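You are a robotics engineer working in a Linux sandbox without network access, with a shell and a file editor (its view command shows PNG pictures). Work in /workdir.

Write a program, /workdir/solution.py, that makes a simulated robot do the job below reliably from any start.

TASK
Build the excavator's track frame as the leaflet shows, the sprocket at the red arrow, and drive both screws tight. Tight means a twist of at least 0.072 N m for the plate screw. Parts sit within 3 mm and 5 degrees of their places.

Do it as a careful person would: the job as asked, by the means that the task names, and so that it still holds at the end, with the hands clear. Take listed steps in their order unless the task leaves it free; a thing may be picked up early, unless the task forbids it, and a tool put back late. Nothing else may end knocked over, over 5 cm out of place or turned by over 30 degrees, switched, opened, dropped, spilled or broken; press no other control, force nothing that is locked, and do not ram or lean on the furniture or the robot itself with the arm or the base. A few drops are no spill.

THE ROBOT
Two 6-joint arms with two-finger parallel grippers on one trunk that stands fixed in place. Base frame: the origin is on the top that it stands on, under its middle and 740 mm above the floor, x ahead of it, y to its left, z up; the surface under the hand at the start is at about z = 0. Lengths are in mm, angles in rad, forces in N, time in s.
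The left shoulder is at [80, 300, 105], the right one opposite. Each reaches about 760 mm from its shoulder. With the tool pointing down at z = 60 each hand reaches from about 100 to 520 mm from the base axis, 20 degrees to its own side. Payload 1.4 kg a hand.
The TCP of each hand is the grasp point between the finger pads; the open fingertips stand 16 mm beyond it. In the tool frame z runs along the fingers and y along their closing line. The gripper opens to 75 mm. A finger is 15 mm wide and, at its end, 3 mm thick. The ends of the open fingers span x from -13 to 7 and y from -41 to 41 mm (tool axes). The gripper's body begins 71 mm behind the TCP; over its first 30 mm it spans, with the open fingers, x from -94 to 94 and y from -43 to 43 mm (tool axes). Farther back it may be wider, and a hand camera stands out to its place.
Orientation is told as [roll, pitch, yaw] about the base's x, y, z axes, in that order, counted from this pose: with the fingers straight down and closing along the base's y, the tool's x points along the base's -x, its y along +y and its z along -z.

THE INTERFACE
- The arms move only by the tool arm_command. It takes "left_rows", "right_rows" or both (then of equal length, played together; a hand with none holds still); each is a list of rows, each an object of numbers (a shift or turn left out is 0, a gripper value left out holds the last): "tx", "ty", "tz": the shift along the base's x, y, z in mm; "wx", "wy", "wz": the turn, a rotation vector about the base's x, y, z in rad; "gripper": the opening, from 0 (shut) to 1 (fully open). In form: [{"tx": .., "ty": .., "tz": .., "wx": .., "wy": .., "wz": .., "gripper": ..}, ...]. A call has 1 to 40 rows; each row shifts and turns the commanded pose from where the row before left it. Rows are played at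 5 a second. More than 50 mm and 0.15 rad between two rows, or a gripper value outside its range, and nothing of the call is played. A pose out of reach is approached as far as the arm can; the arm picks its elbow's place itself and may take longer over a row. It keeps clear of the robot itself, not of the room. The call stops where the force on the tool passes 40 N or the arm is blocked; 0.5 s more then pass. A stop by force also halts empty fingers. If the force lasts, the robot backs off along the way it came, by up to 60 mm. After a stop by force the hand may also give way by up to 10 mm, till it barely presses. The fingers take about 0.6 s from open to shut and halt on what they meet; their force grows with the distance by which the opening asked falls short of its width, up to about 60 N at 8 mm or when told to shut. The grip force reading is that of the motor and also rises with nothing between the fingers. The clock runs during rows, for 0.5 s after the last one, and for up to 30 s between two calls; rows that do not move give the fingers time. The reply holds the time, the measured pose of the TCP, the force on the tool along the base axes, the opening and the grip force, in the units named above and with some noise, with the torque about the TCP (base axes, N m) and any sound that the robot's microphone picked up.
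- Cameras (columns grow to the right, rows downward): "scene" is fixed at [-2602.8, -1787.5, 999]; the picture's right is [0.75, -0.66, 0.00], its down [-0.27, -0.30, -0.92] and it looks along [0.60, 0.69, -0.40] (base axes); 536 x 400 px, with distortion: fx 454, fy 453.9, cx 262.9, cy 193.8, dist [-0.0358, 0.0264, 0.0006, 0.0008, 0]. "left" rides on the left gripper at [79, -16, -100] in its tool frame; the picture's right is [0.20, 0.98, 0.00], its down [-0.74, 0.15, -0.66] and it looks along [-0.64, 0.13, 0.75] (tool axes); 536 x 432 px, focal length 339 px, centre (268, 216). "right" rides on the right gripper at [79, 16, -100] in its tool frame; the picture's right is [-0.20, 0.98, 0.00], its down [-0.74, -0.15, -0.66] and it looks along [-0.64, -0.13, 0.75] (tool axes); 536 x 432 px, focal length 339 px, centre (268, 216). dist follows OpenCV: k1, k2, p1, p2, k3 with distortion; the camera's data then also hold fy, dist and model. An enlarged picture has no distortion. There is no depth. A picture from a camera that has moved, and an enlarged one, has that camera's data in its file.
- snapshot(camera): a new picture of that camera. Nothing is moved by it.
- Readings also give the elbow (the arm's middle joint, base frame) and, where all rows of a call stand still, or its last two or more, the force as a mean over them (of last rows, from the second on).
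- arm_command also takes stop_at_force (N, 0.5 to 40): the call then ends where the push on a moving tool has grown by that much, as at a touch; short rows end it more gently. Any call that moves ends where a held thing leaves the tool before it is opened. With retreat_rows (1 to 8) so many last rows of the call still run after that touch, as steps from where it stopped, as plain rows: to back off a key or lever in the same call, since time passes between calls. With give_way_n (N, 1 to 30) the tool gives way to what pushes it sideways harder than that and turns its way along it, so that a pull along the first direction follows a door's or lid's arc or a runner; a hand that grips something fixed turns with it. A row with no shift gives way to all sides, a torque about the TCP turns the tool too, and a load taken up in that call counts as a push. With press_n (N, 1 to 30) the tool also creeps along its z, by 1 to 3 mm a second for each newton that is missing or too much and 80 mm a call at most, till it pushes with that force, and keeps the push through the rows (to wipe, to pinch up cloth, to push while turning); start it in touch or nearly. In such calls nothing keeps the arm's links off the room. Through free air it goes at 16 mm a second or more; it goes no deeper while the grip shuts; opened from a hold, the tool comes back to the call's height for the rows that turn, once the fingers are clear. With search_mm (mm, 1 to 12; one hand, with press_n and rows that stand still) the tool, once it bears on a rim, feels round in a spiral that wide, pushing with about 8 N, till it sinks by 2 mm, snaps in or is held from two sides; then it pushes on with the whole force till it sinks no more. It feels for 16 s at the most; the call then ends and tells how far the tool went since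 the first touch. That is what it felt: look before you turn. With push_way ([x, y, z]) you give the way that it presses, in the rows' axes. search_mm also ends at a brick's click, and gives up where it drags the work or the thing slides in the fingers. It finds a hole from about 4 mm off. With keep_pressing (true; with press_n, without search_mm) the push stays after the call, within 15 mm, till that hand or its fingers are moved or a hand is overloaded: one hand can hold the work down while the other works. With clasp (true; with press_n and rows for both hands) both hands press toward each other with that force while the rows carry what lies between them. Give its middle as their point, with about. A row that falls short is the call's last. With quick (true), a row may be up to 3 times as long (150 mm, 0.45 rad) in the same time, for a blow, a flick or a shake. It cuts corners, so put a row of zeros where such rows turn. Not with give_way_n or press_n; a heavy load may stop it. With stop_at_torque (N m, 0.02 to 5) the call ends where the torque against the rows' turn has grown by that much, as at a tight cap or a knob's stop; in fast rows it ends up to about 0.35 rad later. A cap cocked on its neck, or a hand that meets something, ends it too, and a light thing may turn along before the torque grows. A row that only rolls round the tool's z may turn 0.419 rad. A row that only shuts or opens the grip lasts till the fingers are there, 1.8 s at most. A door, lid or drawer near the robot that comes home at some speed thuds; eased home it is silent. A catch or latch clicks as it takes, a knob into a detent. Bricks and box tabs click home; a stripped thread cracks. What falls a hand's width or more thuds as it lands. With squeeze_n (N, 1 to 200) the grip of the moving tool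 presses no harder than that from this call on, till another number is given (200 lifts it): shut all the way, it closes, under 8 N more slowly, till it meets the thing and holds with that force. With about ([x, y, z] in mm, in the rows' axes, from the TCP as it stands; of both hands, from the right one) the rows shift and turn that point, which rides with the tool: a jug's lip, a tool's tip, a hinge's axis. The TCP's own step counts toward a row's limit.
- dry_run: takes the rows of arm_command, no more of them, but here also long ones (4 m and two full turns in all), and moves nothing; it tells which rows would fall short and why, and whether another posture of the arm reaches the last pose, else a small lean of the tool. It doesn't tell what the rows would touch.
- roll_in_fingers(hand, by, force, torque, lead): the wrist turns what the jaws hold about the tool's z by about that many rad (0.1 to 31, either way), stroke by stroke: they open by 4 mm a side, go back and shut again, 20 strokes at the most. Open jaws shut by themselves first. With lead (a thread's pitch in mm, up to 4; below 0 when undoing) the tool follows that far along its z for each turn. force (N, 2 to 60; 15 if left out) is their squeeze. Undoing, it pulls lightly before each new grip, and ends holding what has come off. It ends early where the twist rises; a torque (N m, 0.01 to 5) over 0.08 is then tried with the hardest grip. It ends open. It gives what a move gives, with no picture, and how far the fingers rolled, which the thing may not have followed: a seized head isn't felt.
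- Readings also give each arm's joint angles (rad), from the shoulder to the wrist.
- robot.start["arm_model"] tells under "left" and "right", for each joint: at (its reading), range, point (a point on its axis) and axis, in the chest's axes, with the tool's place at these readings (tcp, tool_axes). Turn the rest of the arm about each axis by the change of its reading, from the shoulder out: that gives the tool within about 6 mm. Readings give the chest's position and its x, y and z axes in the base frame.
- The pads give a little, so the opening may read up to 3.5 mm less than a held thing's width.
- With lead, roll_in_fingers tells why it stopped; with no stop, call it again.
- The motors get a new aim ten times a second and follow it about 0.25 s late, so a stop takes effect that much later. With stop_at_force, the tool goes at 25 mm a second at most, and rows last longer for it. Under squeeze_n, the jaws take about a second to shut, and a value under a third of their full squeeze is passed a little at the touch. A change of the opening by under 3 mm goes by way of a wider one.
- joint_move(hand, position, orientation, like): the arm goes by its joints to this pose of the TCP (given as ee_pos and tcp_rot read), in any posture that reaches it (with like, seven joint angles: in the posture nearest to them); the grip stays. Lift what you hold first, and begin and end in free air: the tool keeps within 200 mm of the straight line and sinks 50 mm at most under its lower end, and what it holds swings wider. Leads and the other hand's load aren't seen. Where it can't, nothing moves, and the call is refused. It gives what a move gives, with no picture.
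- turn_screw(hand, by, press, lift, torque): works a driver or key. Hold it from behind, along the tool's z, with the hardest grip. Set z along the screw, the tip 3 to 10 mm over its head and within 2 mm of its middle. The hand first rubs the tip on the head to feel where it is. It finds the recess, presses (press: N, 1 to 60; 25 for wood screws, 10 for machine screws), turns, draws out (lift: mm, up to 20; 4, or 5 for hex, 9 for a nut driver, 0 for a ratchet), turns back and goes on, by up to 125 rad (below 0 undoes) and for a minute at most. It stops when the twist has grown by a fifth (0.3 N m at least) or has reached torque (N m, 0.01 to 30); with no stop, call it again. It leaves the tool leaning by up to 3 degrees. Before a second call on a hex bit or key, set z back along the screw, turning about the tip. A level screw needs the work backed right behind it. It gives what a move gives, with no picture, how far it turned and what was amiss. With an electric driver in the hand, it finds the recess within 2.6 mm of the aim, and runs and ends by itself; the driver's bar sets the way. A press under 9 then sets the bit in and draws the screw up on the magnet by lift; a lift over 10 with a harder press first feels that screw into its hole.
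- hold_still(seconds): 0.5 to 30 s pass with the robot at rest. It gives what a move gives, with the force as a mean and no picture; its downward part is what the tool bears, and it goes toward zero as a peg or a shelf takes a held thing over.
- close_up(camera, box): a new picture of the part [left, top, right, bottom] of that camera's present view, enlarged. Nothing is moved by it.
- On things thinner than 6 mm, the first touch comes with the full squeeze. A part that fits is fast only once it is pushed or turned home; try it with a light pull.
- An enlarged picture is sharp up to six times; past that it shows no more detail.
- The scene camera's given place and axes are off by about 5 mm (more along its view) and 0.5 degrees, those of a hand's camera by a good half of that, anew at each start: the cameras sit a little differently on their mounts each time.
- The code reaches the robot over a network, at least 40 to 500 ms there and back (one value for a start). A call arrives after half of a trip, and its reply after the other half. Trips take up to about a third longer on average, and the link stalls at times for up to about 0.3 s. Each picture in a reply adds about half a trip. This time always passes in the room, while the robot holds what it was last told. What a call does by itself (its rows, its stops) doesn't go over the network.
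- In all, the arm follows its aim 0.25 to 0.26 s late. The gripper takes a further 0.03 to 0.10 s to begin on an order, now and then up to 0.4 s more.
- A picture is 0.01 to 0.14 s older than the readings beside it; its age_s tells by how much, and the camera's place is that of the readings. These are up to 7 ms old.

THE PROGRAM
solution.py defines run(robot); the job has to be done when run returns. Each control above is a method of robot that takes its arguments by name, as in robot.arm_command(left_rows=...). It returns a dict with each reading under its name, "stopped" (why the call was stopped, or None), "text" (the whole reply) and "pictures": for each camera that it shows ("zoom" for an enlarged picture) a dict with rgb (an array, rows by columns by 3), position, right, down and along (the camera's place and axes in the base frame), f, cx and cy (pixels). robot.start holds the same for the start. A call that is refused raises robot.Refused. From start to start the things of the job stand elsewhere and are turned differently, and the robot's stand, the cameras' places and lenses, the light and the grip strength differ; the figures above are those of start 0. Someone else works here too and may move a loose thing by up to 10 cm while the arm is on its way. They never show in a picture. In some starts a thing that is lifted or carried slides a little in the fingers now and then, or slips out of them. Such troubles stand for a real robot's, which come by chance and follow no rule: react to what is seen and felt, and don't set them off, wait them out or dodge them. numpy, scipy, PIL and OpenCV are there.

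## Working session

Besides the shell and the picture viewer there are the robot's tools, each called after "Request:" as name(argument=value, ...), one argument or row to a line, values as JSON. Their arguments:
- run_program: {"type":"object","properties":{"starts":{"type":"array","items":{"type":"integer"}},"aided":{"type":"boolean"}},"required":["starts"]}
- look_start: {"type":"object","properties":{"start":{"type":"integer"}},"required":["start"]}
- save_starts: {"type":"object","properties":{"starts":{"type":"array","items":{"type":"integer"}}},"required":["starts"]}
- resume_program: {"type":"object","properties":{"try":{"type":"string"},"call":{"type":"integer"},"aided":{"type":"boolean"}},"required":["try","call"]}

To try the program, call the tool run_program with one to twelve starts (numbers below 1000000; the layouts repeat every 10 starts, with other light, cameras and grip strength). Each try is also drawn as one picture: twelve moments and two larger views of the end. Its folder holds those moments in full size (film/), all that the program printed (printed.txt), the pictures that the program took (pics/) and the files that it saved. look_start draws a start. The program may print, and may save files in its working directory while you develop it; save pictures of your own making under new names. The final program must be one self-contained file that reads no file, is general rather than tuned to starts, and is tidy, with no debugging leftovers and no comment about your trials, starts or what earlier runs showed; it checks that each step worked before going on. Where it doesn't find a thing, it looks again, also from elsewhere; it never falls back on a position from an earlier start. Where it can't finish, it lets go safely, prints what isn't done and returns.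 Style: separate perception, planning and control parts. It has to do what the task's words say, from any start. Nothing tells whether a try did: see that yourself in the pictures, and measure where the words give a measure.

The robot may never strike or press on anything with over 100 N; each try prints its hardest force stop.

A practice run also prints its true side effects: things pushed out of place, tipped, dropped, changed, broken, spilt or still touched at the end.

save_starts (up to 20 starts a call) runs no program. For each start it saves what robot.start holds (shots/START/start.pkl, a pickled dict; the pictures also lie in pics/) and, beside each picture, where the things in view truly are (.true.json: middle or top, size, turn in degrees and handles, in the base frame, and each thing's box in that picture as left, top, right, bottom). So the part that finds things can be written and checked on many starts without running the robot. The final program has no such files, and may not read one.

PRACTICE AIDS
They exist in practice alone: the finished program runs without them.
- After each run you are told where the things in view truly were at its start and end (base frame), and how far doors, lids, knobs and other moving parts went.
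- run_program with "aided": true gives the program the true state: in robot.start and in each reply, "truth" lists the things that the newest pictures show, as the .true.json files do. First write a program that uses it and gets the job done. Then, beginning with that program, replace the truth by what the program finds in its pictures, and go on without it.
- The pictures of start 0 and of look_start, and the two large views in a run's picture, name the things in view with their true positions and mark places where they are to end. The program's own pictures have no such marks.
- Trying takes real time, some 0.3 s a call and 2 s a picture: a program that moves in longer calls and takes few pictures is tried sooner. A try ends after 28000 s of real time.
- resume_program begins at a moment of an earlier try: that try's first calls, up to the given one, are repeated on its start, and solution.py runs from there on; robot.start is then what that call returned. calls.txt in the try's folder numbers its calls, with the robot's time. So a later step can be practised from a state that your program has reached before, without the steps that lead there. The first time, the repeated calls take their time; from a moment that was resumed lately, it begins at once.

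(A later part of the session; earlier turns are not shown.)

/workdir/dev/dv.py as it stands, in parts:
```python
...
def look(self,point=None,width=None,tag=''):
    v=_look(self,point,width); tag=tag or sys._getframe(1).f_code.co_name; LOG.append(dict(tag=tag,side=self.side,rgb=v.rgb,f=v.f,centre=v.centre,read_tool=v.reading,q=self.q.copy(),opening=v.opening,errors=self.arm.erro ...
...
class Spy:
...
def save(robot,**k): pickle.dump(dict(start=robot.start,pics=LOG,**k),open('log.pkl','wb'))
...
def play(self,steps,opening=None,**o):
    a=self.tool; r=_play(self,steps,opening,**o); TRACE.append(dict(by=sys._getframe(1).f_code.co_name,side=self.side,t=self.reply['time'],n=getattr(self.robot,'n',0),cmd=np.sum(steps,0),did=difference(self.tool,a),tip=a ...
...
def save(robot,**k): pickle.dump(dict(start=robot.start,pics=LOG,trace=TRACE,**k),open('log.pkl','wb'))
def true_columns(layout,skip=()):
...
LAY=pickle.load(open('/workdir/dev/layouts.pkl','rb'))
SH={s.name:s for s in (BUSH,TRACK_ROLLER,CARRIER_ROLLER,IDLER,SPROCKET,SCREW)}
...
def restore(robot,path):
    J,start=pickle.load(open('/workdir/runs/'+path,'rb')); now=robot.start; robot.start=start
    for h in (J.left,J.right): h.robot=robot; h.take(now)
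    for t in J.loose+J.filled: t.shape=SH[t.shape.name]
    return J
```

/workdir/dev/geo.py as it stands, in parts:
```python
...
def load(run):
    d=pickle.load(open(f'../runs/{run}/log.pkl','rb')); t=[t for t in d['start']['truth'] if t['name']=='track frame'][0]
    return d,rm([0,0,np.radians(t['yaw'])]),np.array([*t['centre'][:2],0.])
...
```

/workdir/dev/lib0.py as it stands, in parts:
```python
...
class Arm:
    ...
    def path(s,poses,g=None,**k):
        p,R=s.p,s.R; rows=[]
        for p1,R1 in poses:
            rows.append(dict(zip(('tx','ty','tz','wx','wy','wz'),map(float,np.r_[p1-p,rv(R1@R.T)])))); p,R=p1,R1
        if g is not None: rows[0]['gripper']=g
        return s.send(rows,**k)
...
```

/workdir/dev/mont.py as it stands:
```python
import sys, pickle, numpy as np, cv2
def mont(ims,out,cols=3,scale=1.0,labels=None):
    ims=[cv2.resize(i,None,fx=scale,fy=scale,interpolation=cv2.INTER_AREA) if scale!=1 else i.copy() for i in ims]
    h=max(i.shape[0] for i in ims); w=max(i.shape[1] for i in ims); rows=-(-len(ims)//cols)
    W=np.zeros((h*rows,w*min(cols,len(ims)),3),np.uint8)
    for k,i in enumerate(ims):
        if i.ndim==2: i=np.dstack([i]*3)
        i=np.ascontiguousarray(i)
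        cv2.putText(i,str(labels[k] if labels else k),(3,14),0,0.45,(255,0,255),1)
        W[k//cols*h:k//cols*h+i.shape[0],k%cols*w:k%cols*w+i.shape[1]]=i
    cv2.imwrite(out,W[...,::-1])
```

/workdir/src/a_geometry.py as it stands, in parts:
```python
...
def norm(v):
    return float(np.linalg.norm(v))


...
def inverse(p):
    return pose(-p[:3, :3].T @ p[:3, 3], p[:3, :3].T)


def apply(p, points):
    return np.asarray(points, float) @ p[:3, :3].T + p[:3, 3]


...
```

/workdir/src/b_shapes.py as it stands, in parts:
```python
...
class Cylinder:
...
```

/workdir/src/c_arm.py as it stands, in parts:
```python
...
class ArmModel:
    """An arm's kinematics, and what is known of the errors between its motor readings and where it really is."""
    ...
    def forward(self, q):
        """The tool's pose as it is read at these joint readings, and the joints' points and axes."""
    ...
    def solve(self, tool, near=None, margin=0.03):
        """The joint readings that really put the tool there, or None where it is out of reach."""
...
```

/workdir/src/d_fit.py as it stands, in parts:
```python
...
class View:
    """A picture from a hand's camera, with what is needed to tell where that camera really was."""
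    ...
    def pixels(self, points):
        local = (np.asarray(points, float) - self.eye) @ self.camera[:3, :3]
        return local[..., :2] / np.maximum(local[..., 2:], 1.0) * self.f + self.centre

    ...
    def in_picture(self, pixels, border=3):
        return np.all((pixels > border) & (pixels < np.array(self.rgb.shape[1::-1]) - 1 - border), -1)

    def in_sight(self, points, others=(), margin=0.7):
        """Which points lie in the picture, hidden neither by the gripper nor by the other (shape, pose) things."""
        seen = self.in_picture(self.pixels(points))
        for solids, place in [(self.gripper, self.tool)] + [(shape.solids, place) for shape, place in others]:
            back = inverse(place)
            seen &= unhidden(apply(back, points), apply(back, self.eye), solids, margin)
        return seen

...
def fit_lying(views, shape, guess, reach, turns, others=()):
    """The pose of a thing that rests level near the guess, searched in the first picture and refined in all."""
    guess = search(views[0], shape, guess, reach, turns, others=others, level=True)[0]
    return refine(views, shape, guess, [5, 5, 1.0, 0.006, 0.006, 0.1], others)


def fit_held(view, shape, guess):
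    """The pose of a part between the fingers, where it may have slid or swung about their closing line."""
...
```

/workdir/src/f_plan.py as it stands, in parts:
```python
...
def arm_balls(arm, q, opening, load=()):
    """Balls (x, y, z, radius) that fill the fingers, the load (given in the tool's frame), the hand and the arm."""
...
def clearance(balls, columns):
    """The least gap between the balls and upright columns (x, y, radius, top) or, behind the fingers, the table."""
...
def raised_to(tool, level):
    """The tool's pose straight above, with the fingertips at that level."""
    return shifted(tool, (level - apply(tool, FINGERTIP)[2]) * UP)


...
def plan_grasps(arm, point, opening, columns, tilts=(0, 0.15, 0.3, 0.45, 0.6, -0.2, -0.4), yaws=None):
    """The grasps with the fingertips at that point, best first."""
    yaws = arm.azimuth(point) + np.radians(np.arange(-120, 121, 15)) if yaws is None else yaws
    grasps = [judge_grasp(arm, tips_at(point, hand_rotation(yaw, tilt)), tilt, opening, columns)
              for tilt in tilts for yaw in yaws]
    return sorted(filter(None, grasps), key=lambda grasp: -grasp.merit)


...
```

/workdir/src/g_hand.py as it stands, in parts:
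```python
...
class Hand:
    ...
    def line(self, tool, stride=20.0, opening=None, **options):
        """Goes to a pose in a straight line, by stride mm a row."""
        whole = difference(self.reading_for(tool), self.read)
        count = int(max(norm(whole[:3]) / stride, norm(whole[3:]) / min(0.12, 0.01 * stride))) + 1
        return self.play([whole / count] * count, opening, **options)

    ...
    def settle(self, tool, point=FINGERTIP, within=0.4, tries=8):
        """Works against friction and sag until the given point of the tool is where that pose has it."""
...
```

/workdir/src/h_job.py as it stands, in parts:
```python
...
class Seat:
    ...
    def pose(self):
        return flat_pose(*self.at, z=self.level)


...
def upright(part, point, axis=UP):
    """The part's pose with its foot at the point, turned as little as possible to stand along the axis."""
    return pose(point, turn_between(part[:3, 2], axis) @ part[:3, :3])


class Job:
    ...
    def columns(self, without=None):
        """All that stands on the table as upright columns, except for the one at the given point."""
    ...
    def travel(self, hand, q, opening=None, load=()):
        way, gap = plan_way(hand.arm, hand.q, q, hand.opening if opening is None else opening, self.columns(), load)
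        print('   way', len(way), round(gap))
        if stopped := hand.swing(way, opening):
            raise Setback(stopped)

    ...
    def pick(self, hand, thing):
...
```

View /tmp/a.png

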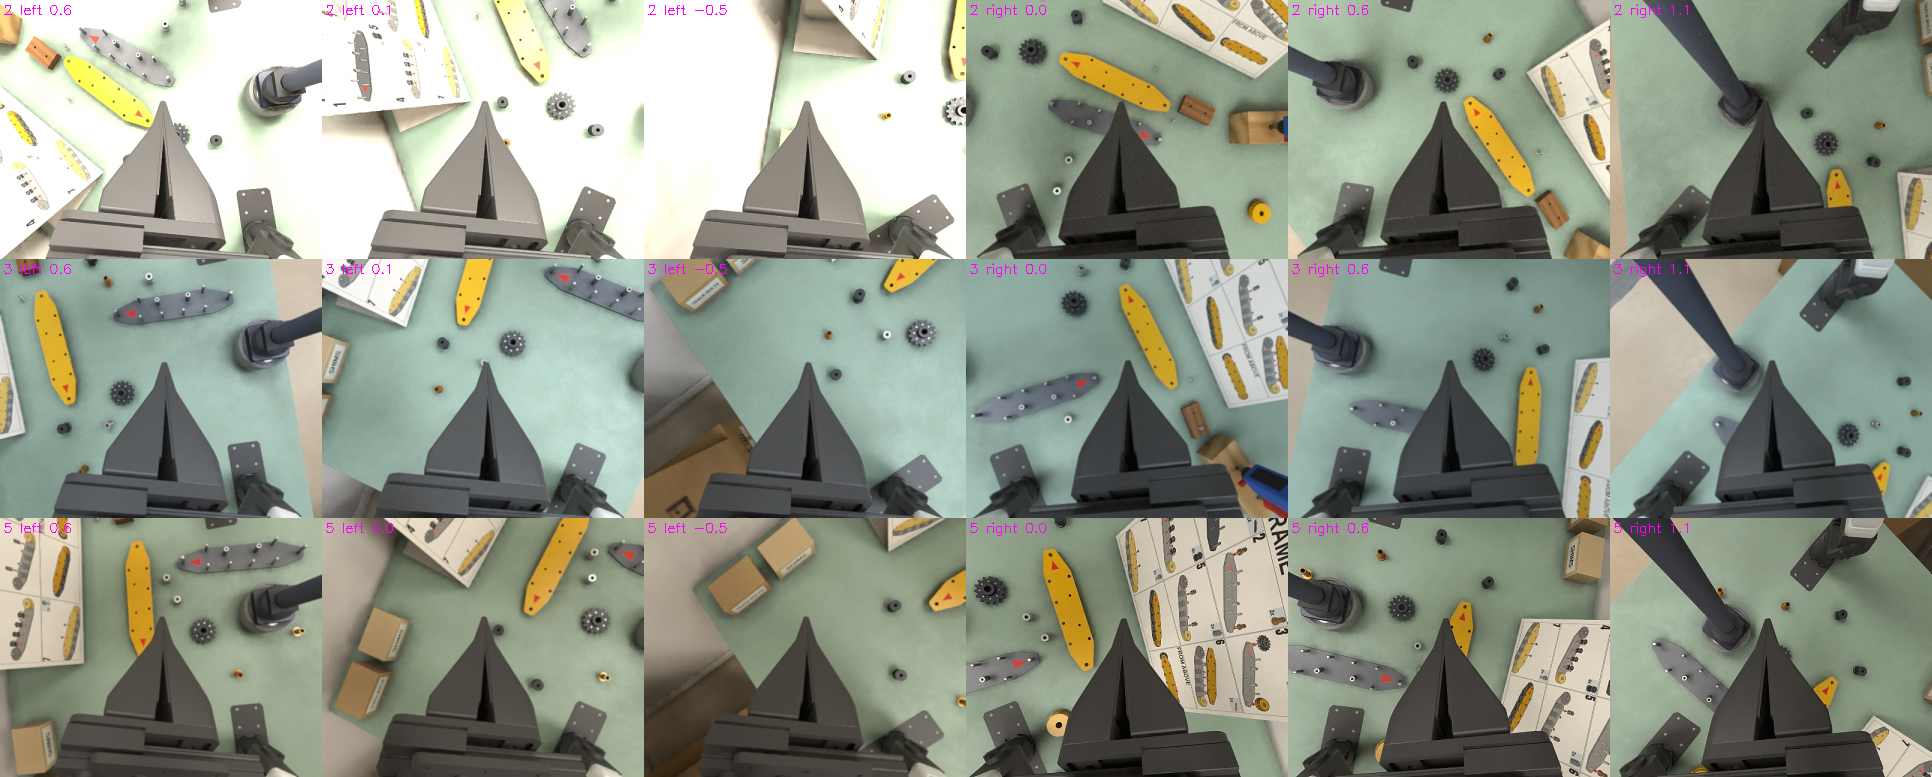

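Request:
save_starts(
  starts=[900,901,902,903,904,905,906,907,908,909,910,911,912,913,914,915,916,917,918,919],
)

```text
shots/900: start.pkl, pics/000_scene.true.json, pics/000_right.true.json, pics/000_left.true.json
shots/901: start.pkl, pics/000_scene.true.json, pics/000_right.true.json, pics/000_left.true.json
shots/902: start.pkl, pics/000_scene.true.json, pics/000_right.true.json, pics/000_left.true.json
shots/903: start.pkl, pics/000_scene.true.json, pics/000_right.true.json, pics/000_left.true.json
shots/904: start.pkl, pics/000_scene.true.json, pics/000_right.true.json, pics/000_left.true.json
shots/905: start.pkl, pics/000_scene.true.json, pics/000_right.true.json, pics/000_left.true.json
shots/906: start.pkl, pics/000_scene.true.json, pics/000_right.true.json, pics/000_left.true.json
shots/907: start.pkl, pics/000_scene.true.json, pics/000_right.true.json, pics/000_left.true.json
shots/908: start.pkl, pics/000_scene.true.json, pics/000_right.true.json, pics/000_left.true.json
shots/909: start.pkl, pics/000_scene.true.json, pics/000_right.true.json, pics/000_left.true.json
shots/910: start.pkl, pics/000_scene.true.json, pics/000_right.true.json, pics/000_left.true.json
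shots/911: start.pkl, pics/000_scene.true.json, pics/000_right.true.json, pics/000_left.true.json
shots/912: start.pkl, pics/000_scene.true.json, pics/000_right.true.json, pics/000_left.true.json
shots/913: start.pkl, pics/000_scene.true.json, pics/000_right.true.json, pics/000_left.true.json
shots/914: start.pkl, pics/000_scene.true.json, pics/000_right.true.json, pics/000_left.true.json
shots/915: start.pkl, pics/000_scene.true.json, pics/000_right.true.json, pics/000_left.true.json
shots/916: start.pkl, pics/000_scene.true.json, pics/000_right.true.json, pics/000_left.true.json
shots/917: start.pkl, pics/000_scene.true.json, pics/000_right.true.json, pics/000_left.true.json
shots/918: start.pkl, pics/000_scene.true.json, pics/000_right.true.json, pics/000_left.true.json
shots/919: start.pkl, pics/000_scene.true.json, pics/000_right.true.json, pics/000_left.true.json
```

```bash
cd /workdir/dev; cat > t9.py <<'E'
from dv import *
from mont import mont
ims=[];lab=[]
for n in list(range(900,920))+[2,0]:
    try: s=pickle.load(open(f'/workdir/shots/{n}/start.pkl','rb'))
    except Exception as e: print(n,e); continue
    for side in ('right','left'):
        ims.append(s['pictures'][side]['rgb']); lab.append(f"{n} {side[0]}")
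mont(ims,'/tmp/a.png',11,0.33,lab)
E
python t9.py; ls ../shots
```

```text
0
1
2
3
4
5
6
7
8
9
900
901
902
903
904
905
906
907
908
909
910
911
912
913
914
915
916
917
918
919
```

View /tmp/a.png

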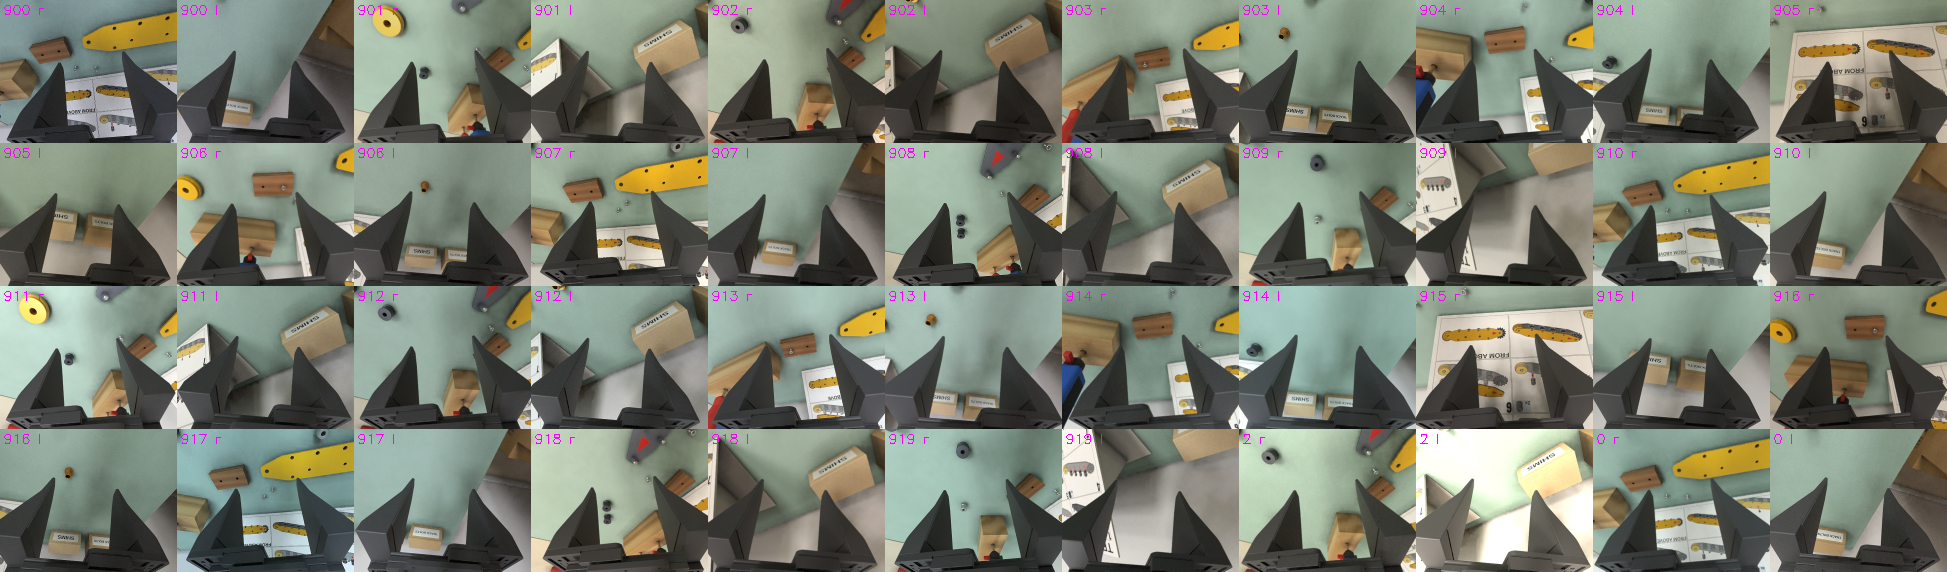

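```bash
cd /workdir; cat > solution.py <<'E'
import sys; sys.path.insert(0,'/workdir/dev')
from dv import *
def run(robot):
    robot=Spy(robot); J=restore(robot,'014_start20/ck_plate.pkl'); hand=H=J.right; self=J
    try:
        J.fixed=true_columns([t for t in LAY[0] if t['name'] not in SH and t['name']!='side plate'])
        thing=min((t for t in J.loose if t.shape is SCREW),key=lambda t:t.pose[1,3]); thing.pose[0,3]+=6
        held,tilt=J.pick(H,thing); post=np.array(POSTS[0],float)
        point = apply(self.plate, (*post, SCREW.grip_level))
        grasp = plan_grasps(hand.arm, point, 18, self.columns(point), (tilt,))[0]
        self.travel(hand, hand.arm.solve(raised_to(grasp.tool, TRAVEL_LEVEL)))
        tool = grasp.tool
        def aim(level,aside=(0,0)):
            return upright(tool @ held, apply(self.plate, (*(post+aside), level)), UP) @ inverse(held)
        def foot(): return apply(inverse(self.plate),apply(H.tool,held[:3,3]))-(*post,4)
        def measure(touching,keep=False):
            nonlocal held
            close = hand.look(apply(hand.tool @ held, UP * 3), 40)
            fit = fit_held(close, SCREW, close.tool @ held)
            pl = fit_lying([hand.look(), close], PLATE, self.plate, 5, np.radians([-1.5, 0, 1.5]), [(SCREW, fit.pose)]); self.plate=pl.pose
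            eye,f=apply(inverse(self.plate),[close.eye,fit.pose[:3,3]])
            if touching: k=(4-eye[2])/(f[2]-eye[2])
            else: k=norm(apply(close.tool,held[:3,3])-close.eye)/norm(f-eye) if keep else 1
            fit.pose[:3,3]=apply(self.plate,eye+k*(f-eye))
            held = inverse(close.tool) @ fit.pose
        aside=np.array([0,-6.])
        H.line(aim(4+8,aside),8); H.settle(aim(4+8,aside),held[:3,3],1.0); measure(False)
        H.line(aim(4+3,aside),8)
        for k in range(12):
            H.play([np.r_[0,0,-1,0,0,0]])
            if H.force[2]>6: break
        measure(True)
        for trial in range(24):
            A=(0,1.2,2.2)[trial%3]
            H.play([np.r_[0,0,2.5,0,0,0]]*(1 if foot()[2]>-1 else 3))
            H.line(aim(4+2.5),3); measure(False,True); H.settle(aim(4+1.5),held[:3,3],0.5); a=foot()
            n=24 if A else 4; k=np.arange(n+1); t=k*1.35
            P=np.column_stack([A*np.sin(t)*np.cos(t*0.23),A*np.sin(t)*np.sin(t*0.23),-(a[2]+2.5)*k/n]); P[-1,:2]=0
            H.play([np.r_[s,0,0,0] for s in np.diff(P,axis=0)]); b=foot(); F=H.force
            H.play([np.r_[0,0,-1.0,0,0,0]]); 
            print(A,a,b,F[2],foot(),H.force[2],'IN' if foot()[2]<-1.5 else '',self.plate[:2,3])
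    finally: save(robot)
E
```

```text
(no output)
```

Request:
resume_program(
  try="017_start20",
  call=481,
  aided=true,
)

```text
start 20: the program ran to its end; ended at 871 s after 316 calls; force stops 0; side effects: tf screw2 is still touched; picture: runs/026_start20/film.png
truly, at the start (base frame, mm): track frame middle [248.0, -177.0, 18.0], turned -95.0 degrees; idler wheel middle [312.0, -535.0, 10.0], turned -172.0 degrees; side plate middle [435.0, -186.0, 16.0], turned -93.0 degrees; plate screw middle [510.0, -309.0, 8.0], turned 112.0 degrees; plate screw middle [495.0, -361.0, 8.0], turned 136.0 degrees; screw block middle [430.0, -395.0, 10.0], turned -90.0 degrees; plate rest middle [435.0, -186.0, 7.0], turned -93.0 degrees; track frame leaflet middle [638.0, -263.0, 133.0], turned -92.0 degrees; electric cross screwdriver middle [470.0, -529.0, 159.0], turned -93.0 degrees; electric cross screwdriver shaft middle [470.0, -529.0, 55.0], turned to -0.0 degrees (shut 0.0, open 360.0); tool block middle [468.0, -571.0, 35.0], turned -93.0 degrees; box of track bolts middle [700.0, 283.0, 29.0], turned -89.0 degrees; cross screwdriver middle [466.0, -612.0, 101.0], turned -93.0 degrees; box of shims middle [708.0, 147.0, 25.0], turned -88.0 degrees
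truly, at the end (base frame, mm): track frame middle [248.0, -177.0, 18.0], turned -95.0 degrees; drive sprocket middle [258.0, -55.0, 18.0], turned -3.0 degrees; idler wheel middle [235.0, -298.0, 18.0], turned -113.0 degrees; track roller middle [356.0, 198.0, 12.0], turned 156.0 degrees; track roller middle [233.0, -107.0, 17.0], turned 3.0 degrees; track roller middle [229.0, -153.0, 17.0], turned -80.0 degrees; side plate middle [248.0, -178.0, 31.0], turned -95.0 degrees; plate screw middle [498.0, -229.0, 4.0], turned -10.0 degrees; plate screw middle [260.0, -150.0, 38.0], turned 178.0 degrees; plate rest middle [434.0, -186.0, 7.0], turned -93.0 degrees; screw block middle [430.0, -395.0, 10.0], turned -90.0 degrees; box of track bolts middle [700.0, 283.0, 29.0], turned -89.0 degrees; box of shims middle [708.0, 147.0, 25.0], turned -88.0 degrees; track frame leaflet middle [638.0, -263.0, 133.0], turned -92.0 degrees; electric cross screwdriver middle [470.0, -529.0, 159.0], turned -93.0 degrees
truly, parts that move: electric cross screwdriver shaft turns from 0 (shut) to 360 (open) degrees: -0 at the start, -0 to -0 on the way, -0 at the end
   way 1 41
   seen plate screw [ 502.14 -363.08   -1.1 ] 0.93 tilt 0.15 gap 18
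   seen plate screw [ 502.75 -363.23   -0.79] 0.8 tilt 0.15 gap 18
   miss [ 0.85 -0.82  0.39]
   opening 7.8 46.9
   way 1 49
0 [0.07 0.28 1.7 ] [-0.   -0.84 -0.3 ] 2.8 [-0.12 -1.15 -0.68] 11.1  [ 254.97 -178.  ]
1.2 [0.22 0.31 1.62] [ 0.09 -0.32 -0.69] 5.9 [ 0.88 -0.16 -0.79] 9.7  [ 254.48 -177.35]
2.2 [-1.16 -0.24  1.33] [ 0.09  0.87 -3.23] -0.3 [ 0.11  0.7  -3.74] 0.4 IN [ 254.73 -177.44]
0 [-0.14  0.1   1.7 ] [-0.63  0.31 -2.06] 1.9 [-0.61  0.12 -3.06] 1.9 IN [ 254.46 -177.45]
1.2 [-0.16 -0.33  0.98] [-0.12 -0.08 -0.2 ] 4.3 [-0.1  -0.06 -0.4 ] 5.7  [ 254.54 -177.34]
2.2 [-0.91  0.23  1.12] [-0.57  1.85 -0.93] 4.7 [-0.54  2.08 -1.17] 8.8  [ 255.34 -178.15]
0 [-0.05 -0.1   1.12] [ 0.09  0.69 -1.74] 1.6 [-0.31  0.36 -2.93] 0.4 IN [ 254.49 -177.82]
1.2 [-0.11  0.34  1.41] [ 0.96  0.61 -0.94] 5.3 [ 0.96  0.64 -1.14] 9.5  [ 254.45 -177.27]
2.2 [-0.35 -0.1   1.68] [ 1.19 -0.24 -0.64] 9.5 [ 1.07 -0.26 -0.76] 8.3  [ 254.69 -177.37]
0 [ 0.15 -0.15  1.91] [ 1.02 -0.66 -0.19] 5.3 [ 1.48 -0.37 -0.47] 11.5  [ 254.43 -177.36]
1.2 [-0.43 -0.02  2.24] [ 0.72 -1.   -0.64] 4.8 [ 0.71 -0.98 -0.65] 5.5  [ 254.66 -177.26]
2.2 [-0.42 -0.66  1.46] [-0.63 -0.18 -3.05] -0.6 [-1.1   0.39 -3.16] 1.2 IN [ 255.13 -177.96]
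0 [ 0.16 -0.03  1.95] [-0.2   0.4  -2.74] 0.9 [-0.25  0.07 -3.91] 1.0 IN [ 254.98 -178.02]
1.2 [0.09 0.03 1.36] [-0.41  0.39 -2.12] 0.5 [-0.09  0.49 -3.21] 1.5 IN [ 254.69 -177.62]
2.2 [-0.23 -0.11  1.57] [ 0.39  0.43 -3.97] -0.1 [ 0.2   0.28 -4.37] 1.7 IN [ 254.89 -177.73]
0 [-0.19  0.58  1.75] [-0.66  0.42 -2.56] 0.2 [-0.62  0.43 -2.66] 0.1 IN [ 254.79 -177.36]
1.2 [-0.26  0.02  1.82] [ 0.1  -0.3  -1.05] 11.1 [ 0.12 -0.54 -1.24] 13.3  [ 254.96 -177.99]
2.2 [-0.14  0.49  0.92] [0.46 0.08 0.23] -1.7 [ 0.23 -0.24 -0.46] 2.1  [ 254.83 -177.81]
0 [-0.11 -0.72  1.37] [-0.11 -0.4  -1.51] 1.4 [ 0.06  0.48 -2.62] 2.2 IN [ 254.98 -177.51]
1.2 [-0.22 -0.16  1.24] [ 1.16 -0.09 -0.72] 5.0 [ 1.16 -0.09 -0.72] 6.1  [ 254.47 -177.47]
2.2 [-0.35 -0.03  1.28] [ 1.07  1.73 -3.07] 1.7 [ 1.08  1.63 -3.17] 0.7 IN [ 254.56 -177.37]
0 [ 0.05 -0.35  1.24] [-0.11  0.28 -1.84] 1.5 [ 0.02  0.36 -3.24] 2.3 IN [ 254.77 -177.67]
1.2 [-0.1  -0.22  1.6 ] [-0.71  0.05 -0.8 ] 6.8 [-0.49  0.13 -1.1 ] 12.8  [ 254.55 -177.5 ]
2.2 [ 0.17 -0.35  1.55] [-0.17  0.01 -3.82] 1.0 [ 0.44  0.48 -3.83] 1.3 IN [ 255.15 -177.98]
```

```bash
cd /workdir/dev; cat > t9.py <<'E'
from dv import *
from mont import mont
s=pickle.load(open('/workdir/shots/0/start.pkl','rb'))
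X,Y=np.meshgrid(np.arange(750,-300,-5.),np.arange(700,-900,-5.),indexing='ij'); P=np.stack([X,Y,0*X+10],-1).reshape(-1,3)
def fake(arm,q):
    T=arm.forward(q)[0]; cam=T@arm.given_mount
    return View(dict(rgb=np.zeros((432,536,3),np.uint8),f=339,cx=268,cy=216,position=cam[:3,3],right=cam[:3,0],down=cam[:3,1],along=cam[:3,2]),arm,q,0)
MAST=type('M',(),dict(solids=[Cylinder(52,0,70),Cylinder(25,0,900)]))
ims=[]
def cover(side,qs):
    arm=ArmModel(s,side); n=np.zeros(len(P))
    for q in qs:
        v=fake(arm,np.array(q)); n+=v.in_sight(P,[(MAST,np.eye(4))],6)&v.in_picture(v.pixels(P),12)
        b=arm_balls(arm,np.array(q),0); print(side,q,v.eye.round(),v.camera[:3,2].round(2),'low',(b[:,2]-b[:,3])[:-7].min().round(),'mast',round(clearance(b,np.array([(0,0,25,900.)]))))
    im=cv2.applyColorMap(np.clip(n*60,0,255).astype(np.uint8).reshape(X.shape),cv2.COLORMAP_VIRIDIS)[...,::-1].copy()
    for L in LAY.values() if isinstance(LAY,dict) else LAY:
        for t in L:
            if t['name'] in SH: cv2.circle(im,(int((700-t['centre'][1])/5),int((750-t['centre'][0])/5)),1,(255,0,0),-1)
    for p in ((0,0),(80,300),(80,-300)): cv2.circle(im,(int((700-p[1])/5),int((750-p[0])/5)),6,(255,255,255),1)
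    ims.append(im)
cover('right',[[az,-0.3,1.5,1.48,0.965,1.9] for az in (-1.6,-1.05,-0.5,0.05,0.6,1.1)])
cover('right',[[az,-0.3,1.5,1.48,np.pi-0.965,-1.9] for az in (-1.6,-1.05,-0.5,0.05,0.6,1.1)])
cover('left',[[-az,-0.3,1.5,1.48,np.pi-0.965,-1.9] for az in (-0.5,0.05,0.6,1.1)])
cover('right',[[az,-0.3,1.5,1.1,0.965,1.9] for az in (-1.05,-0.5,0.05,0.6,1.1)])
mont(ims,'/tmp/a.png',2,2.4)
E
python t9.py
```

```text
right [-1.6, -0.3, 1.5, 1.48, 0.965, 1.9] [ 182. -532.  464.] [-0.05 -0.1  -0.99] low 326.0 mast 185
right [-1.05, -0.3, 1.5, 1.48, 0.965, 1.9] [ 285. -434.  464.] [ 0.02 -0.11 -0.99] low 326.0 mast 186
right [-0.5, -0.3, 1.5, 1.48, 0.965, 1.9] [ 322. -296.  464.] [ 0.07 -0.09 -0.99] low 326.0 mast 207
right [0.05, -0.3, 1.5, 1.48, 0.965, 1.9] [ 281. -160.  464.] [ 0.11 -0.04 -0.99] low 326.0 mast 224
right [0.6, -0.3, 1.5, 1.48, 0.965, 1.9] [176. -65. 464.] [ 0.11  0.02 -0.99] low 326.0 mast 118
right [1.1, -0.3, 1.5, 1.48, 0.965, 1.9] [ 49. -38. 464.] [ 0.09  0.07 -0.99] low 326.0 mast 18
right [-1.6, -0.3, 1.5, 1.48, 2.1765926535897933, -1.9] [ -83. -495.  456.] [ 0.1  -0.35 -0.93] low 326.0 mast 185
right [-1.05, -0.3, 1.5, 1.48, 2.1765926535897933, -1.9] [  40. -541.  456.] [ 0.27 -0.25 -0.93] low 326.0 mast 186
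right [-0.5, -0.3, 1.5, 1.48, 2.1765926535897933, -1.9] [ 169. -516.  456.] [ 0.36 -0.07 -0.93] low 326.0 mast 207
right [0.05, -0.3, 1.5, 1.48, 2.1765926535897933, -1.9] [ 266. -427.  456.] [ 0.34  0.13 -0.93] low 326.0 mast 224
right [0.6, -0.3, 1.5, 1.48, 2.1765926535897933, -1.9] [ 302. -301.  456.] [ 0.23  0.29 -0.93] low 326.0 mast 218
right [1.1, -0.3, 1.5, 1.48, 2.1765926535897933, -1.9] [ 273. -185.  456.] [ 0.06  0.36 -0.93] low 326.0 mast 128
left [0.5, -0.3, 1.5, 1.48, 2.1765926535897933, -1.9] [301. 326. 458.] [ 0.26 -0.27 -0.93] low 326.0 mast 224
left [-0.05, -0.3, 1.5, 1.48, 2.1765926535897933, -1.9] [252. 448. 458.] [ 0.36 -0.09 -0.93] low 326.0 mast 224
left [-0.6, -0.3, 1.5, 1.48, 2.1765926535897933, -1.9] [146. 526. 458.] [ 0.36  0.11 -0.93] low 326.0 mast 203
left [-1.1, -0.3, 1.5, 1.48, 2.1765926535897933, -1.9] [ 27. 540. 458.] [ 0.26  0.26 -0.93] low 326.0 mast 186
right [-1.05, -0.3, 1.5, 1.1, 0.965, 1.9] [ 289. -441.  495.] [ 0.19 -0.42 -0.89] low 341.0 mast 186
right [-0.5, -0.3, 1.5, 1.1, 0.965, 1.9] [ 329. -300.  495.] [ 0.39 -0.26 -0.89] low 341.0 mast 207
right [0.05, -0.3, 1.5, 1.1, 0.965, 1.9] [ 290. -159.  495.] [ 0.46 -0.02 -0.89] low 341.0 mast 224
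right [0.6, -0.3, 1.5, 1.1, 0.965, 1.9] [182. -60. 495.] [ 0.41  0.23 -0.89] low 341.0 mast 123
right [1.1, -0.3, 1.5, 1.1, 0.965, 1.9] [ 52. -31. 495.] [ 0.25  0.39 -0.89] low 341.0 mast 17
```

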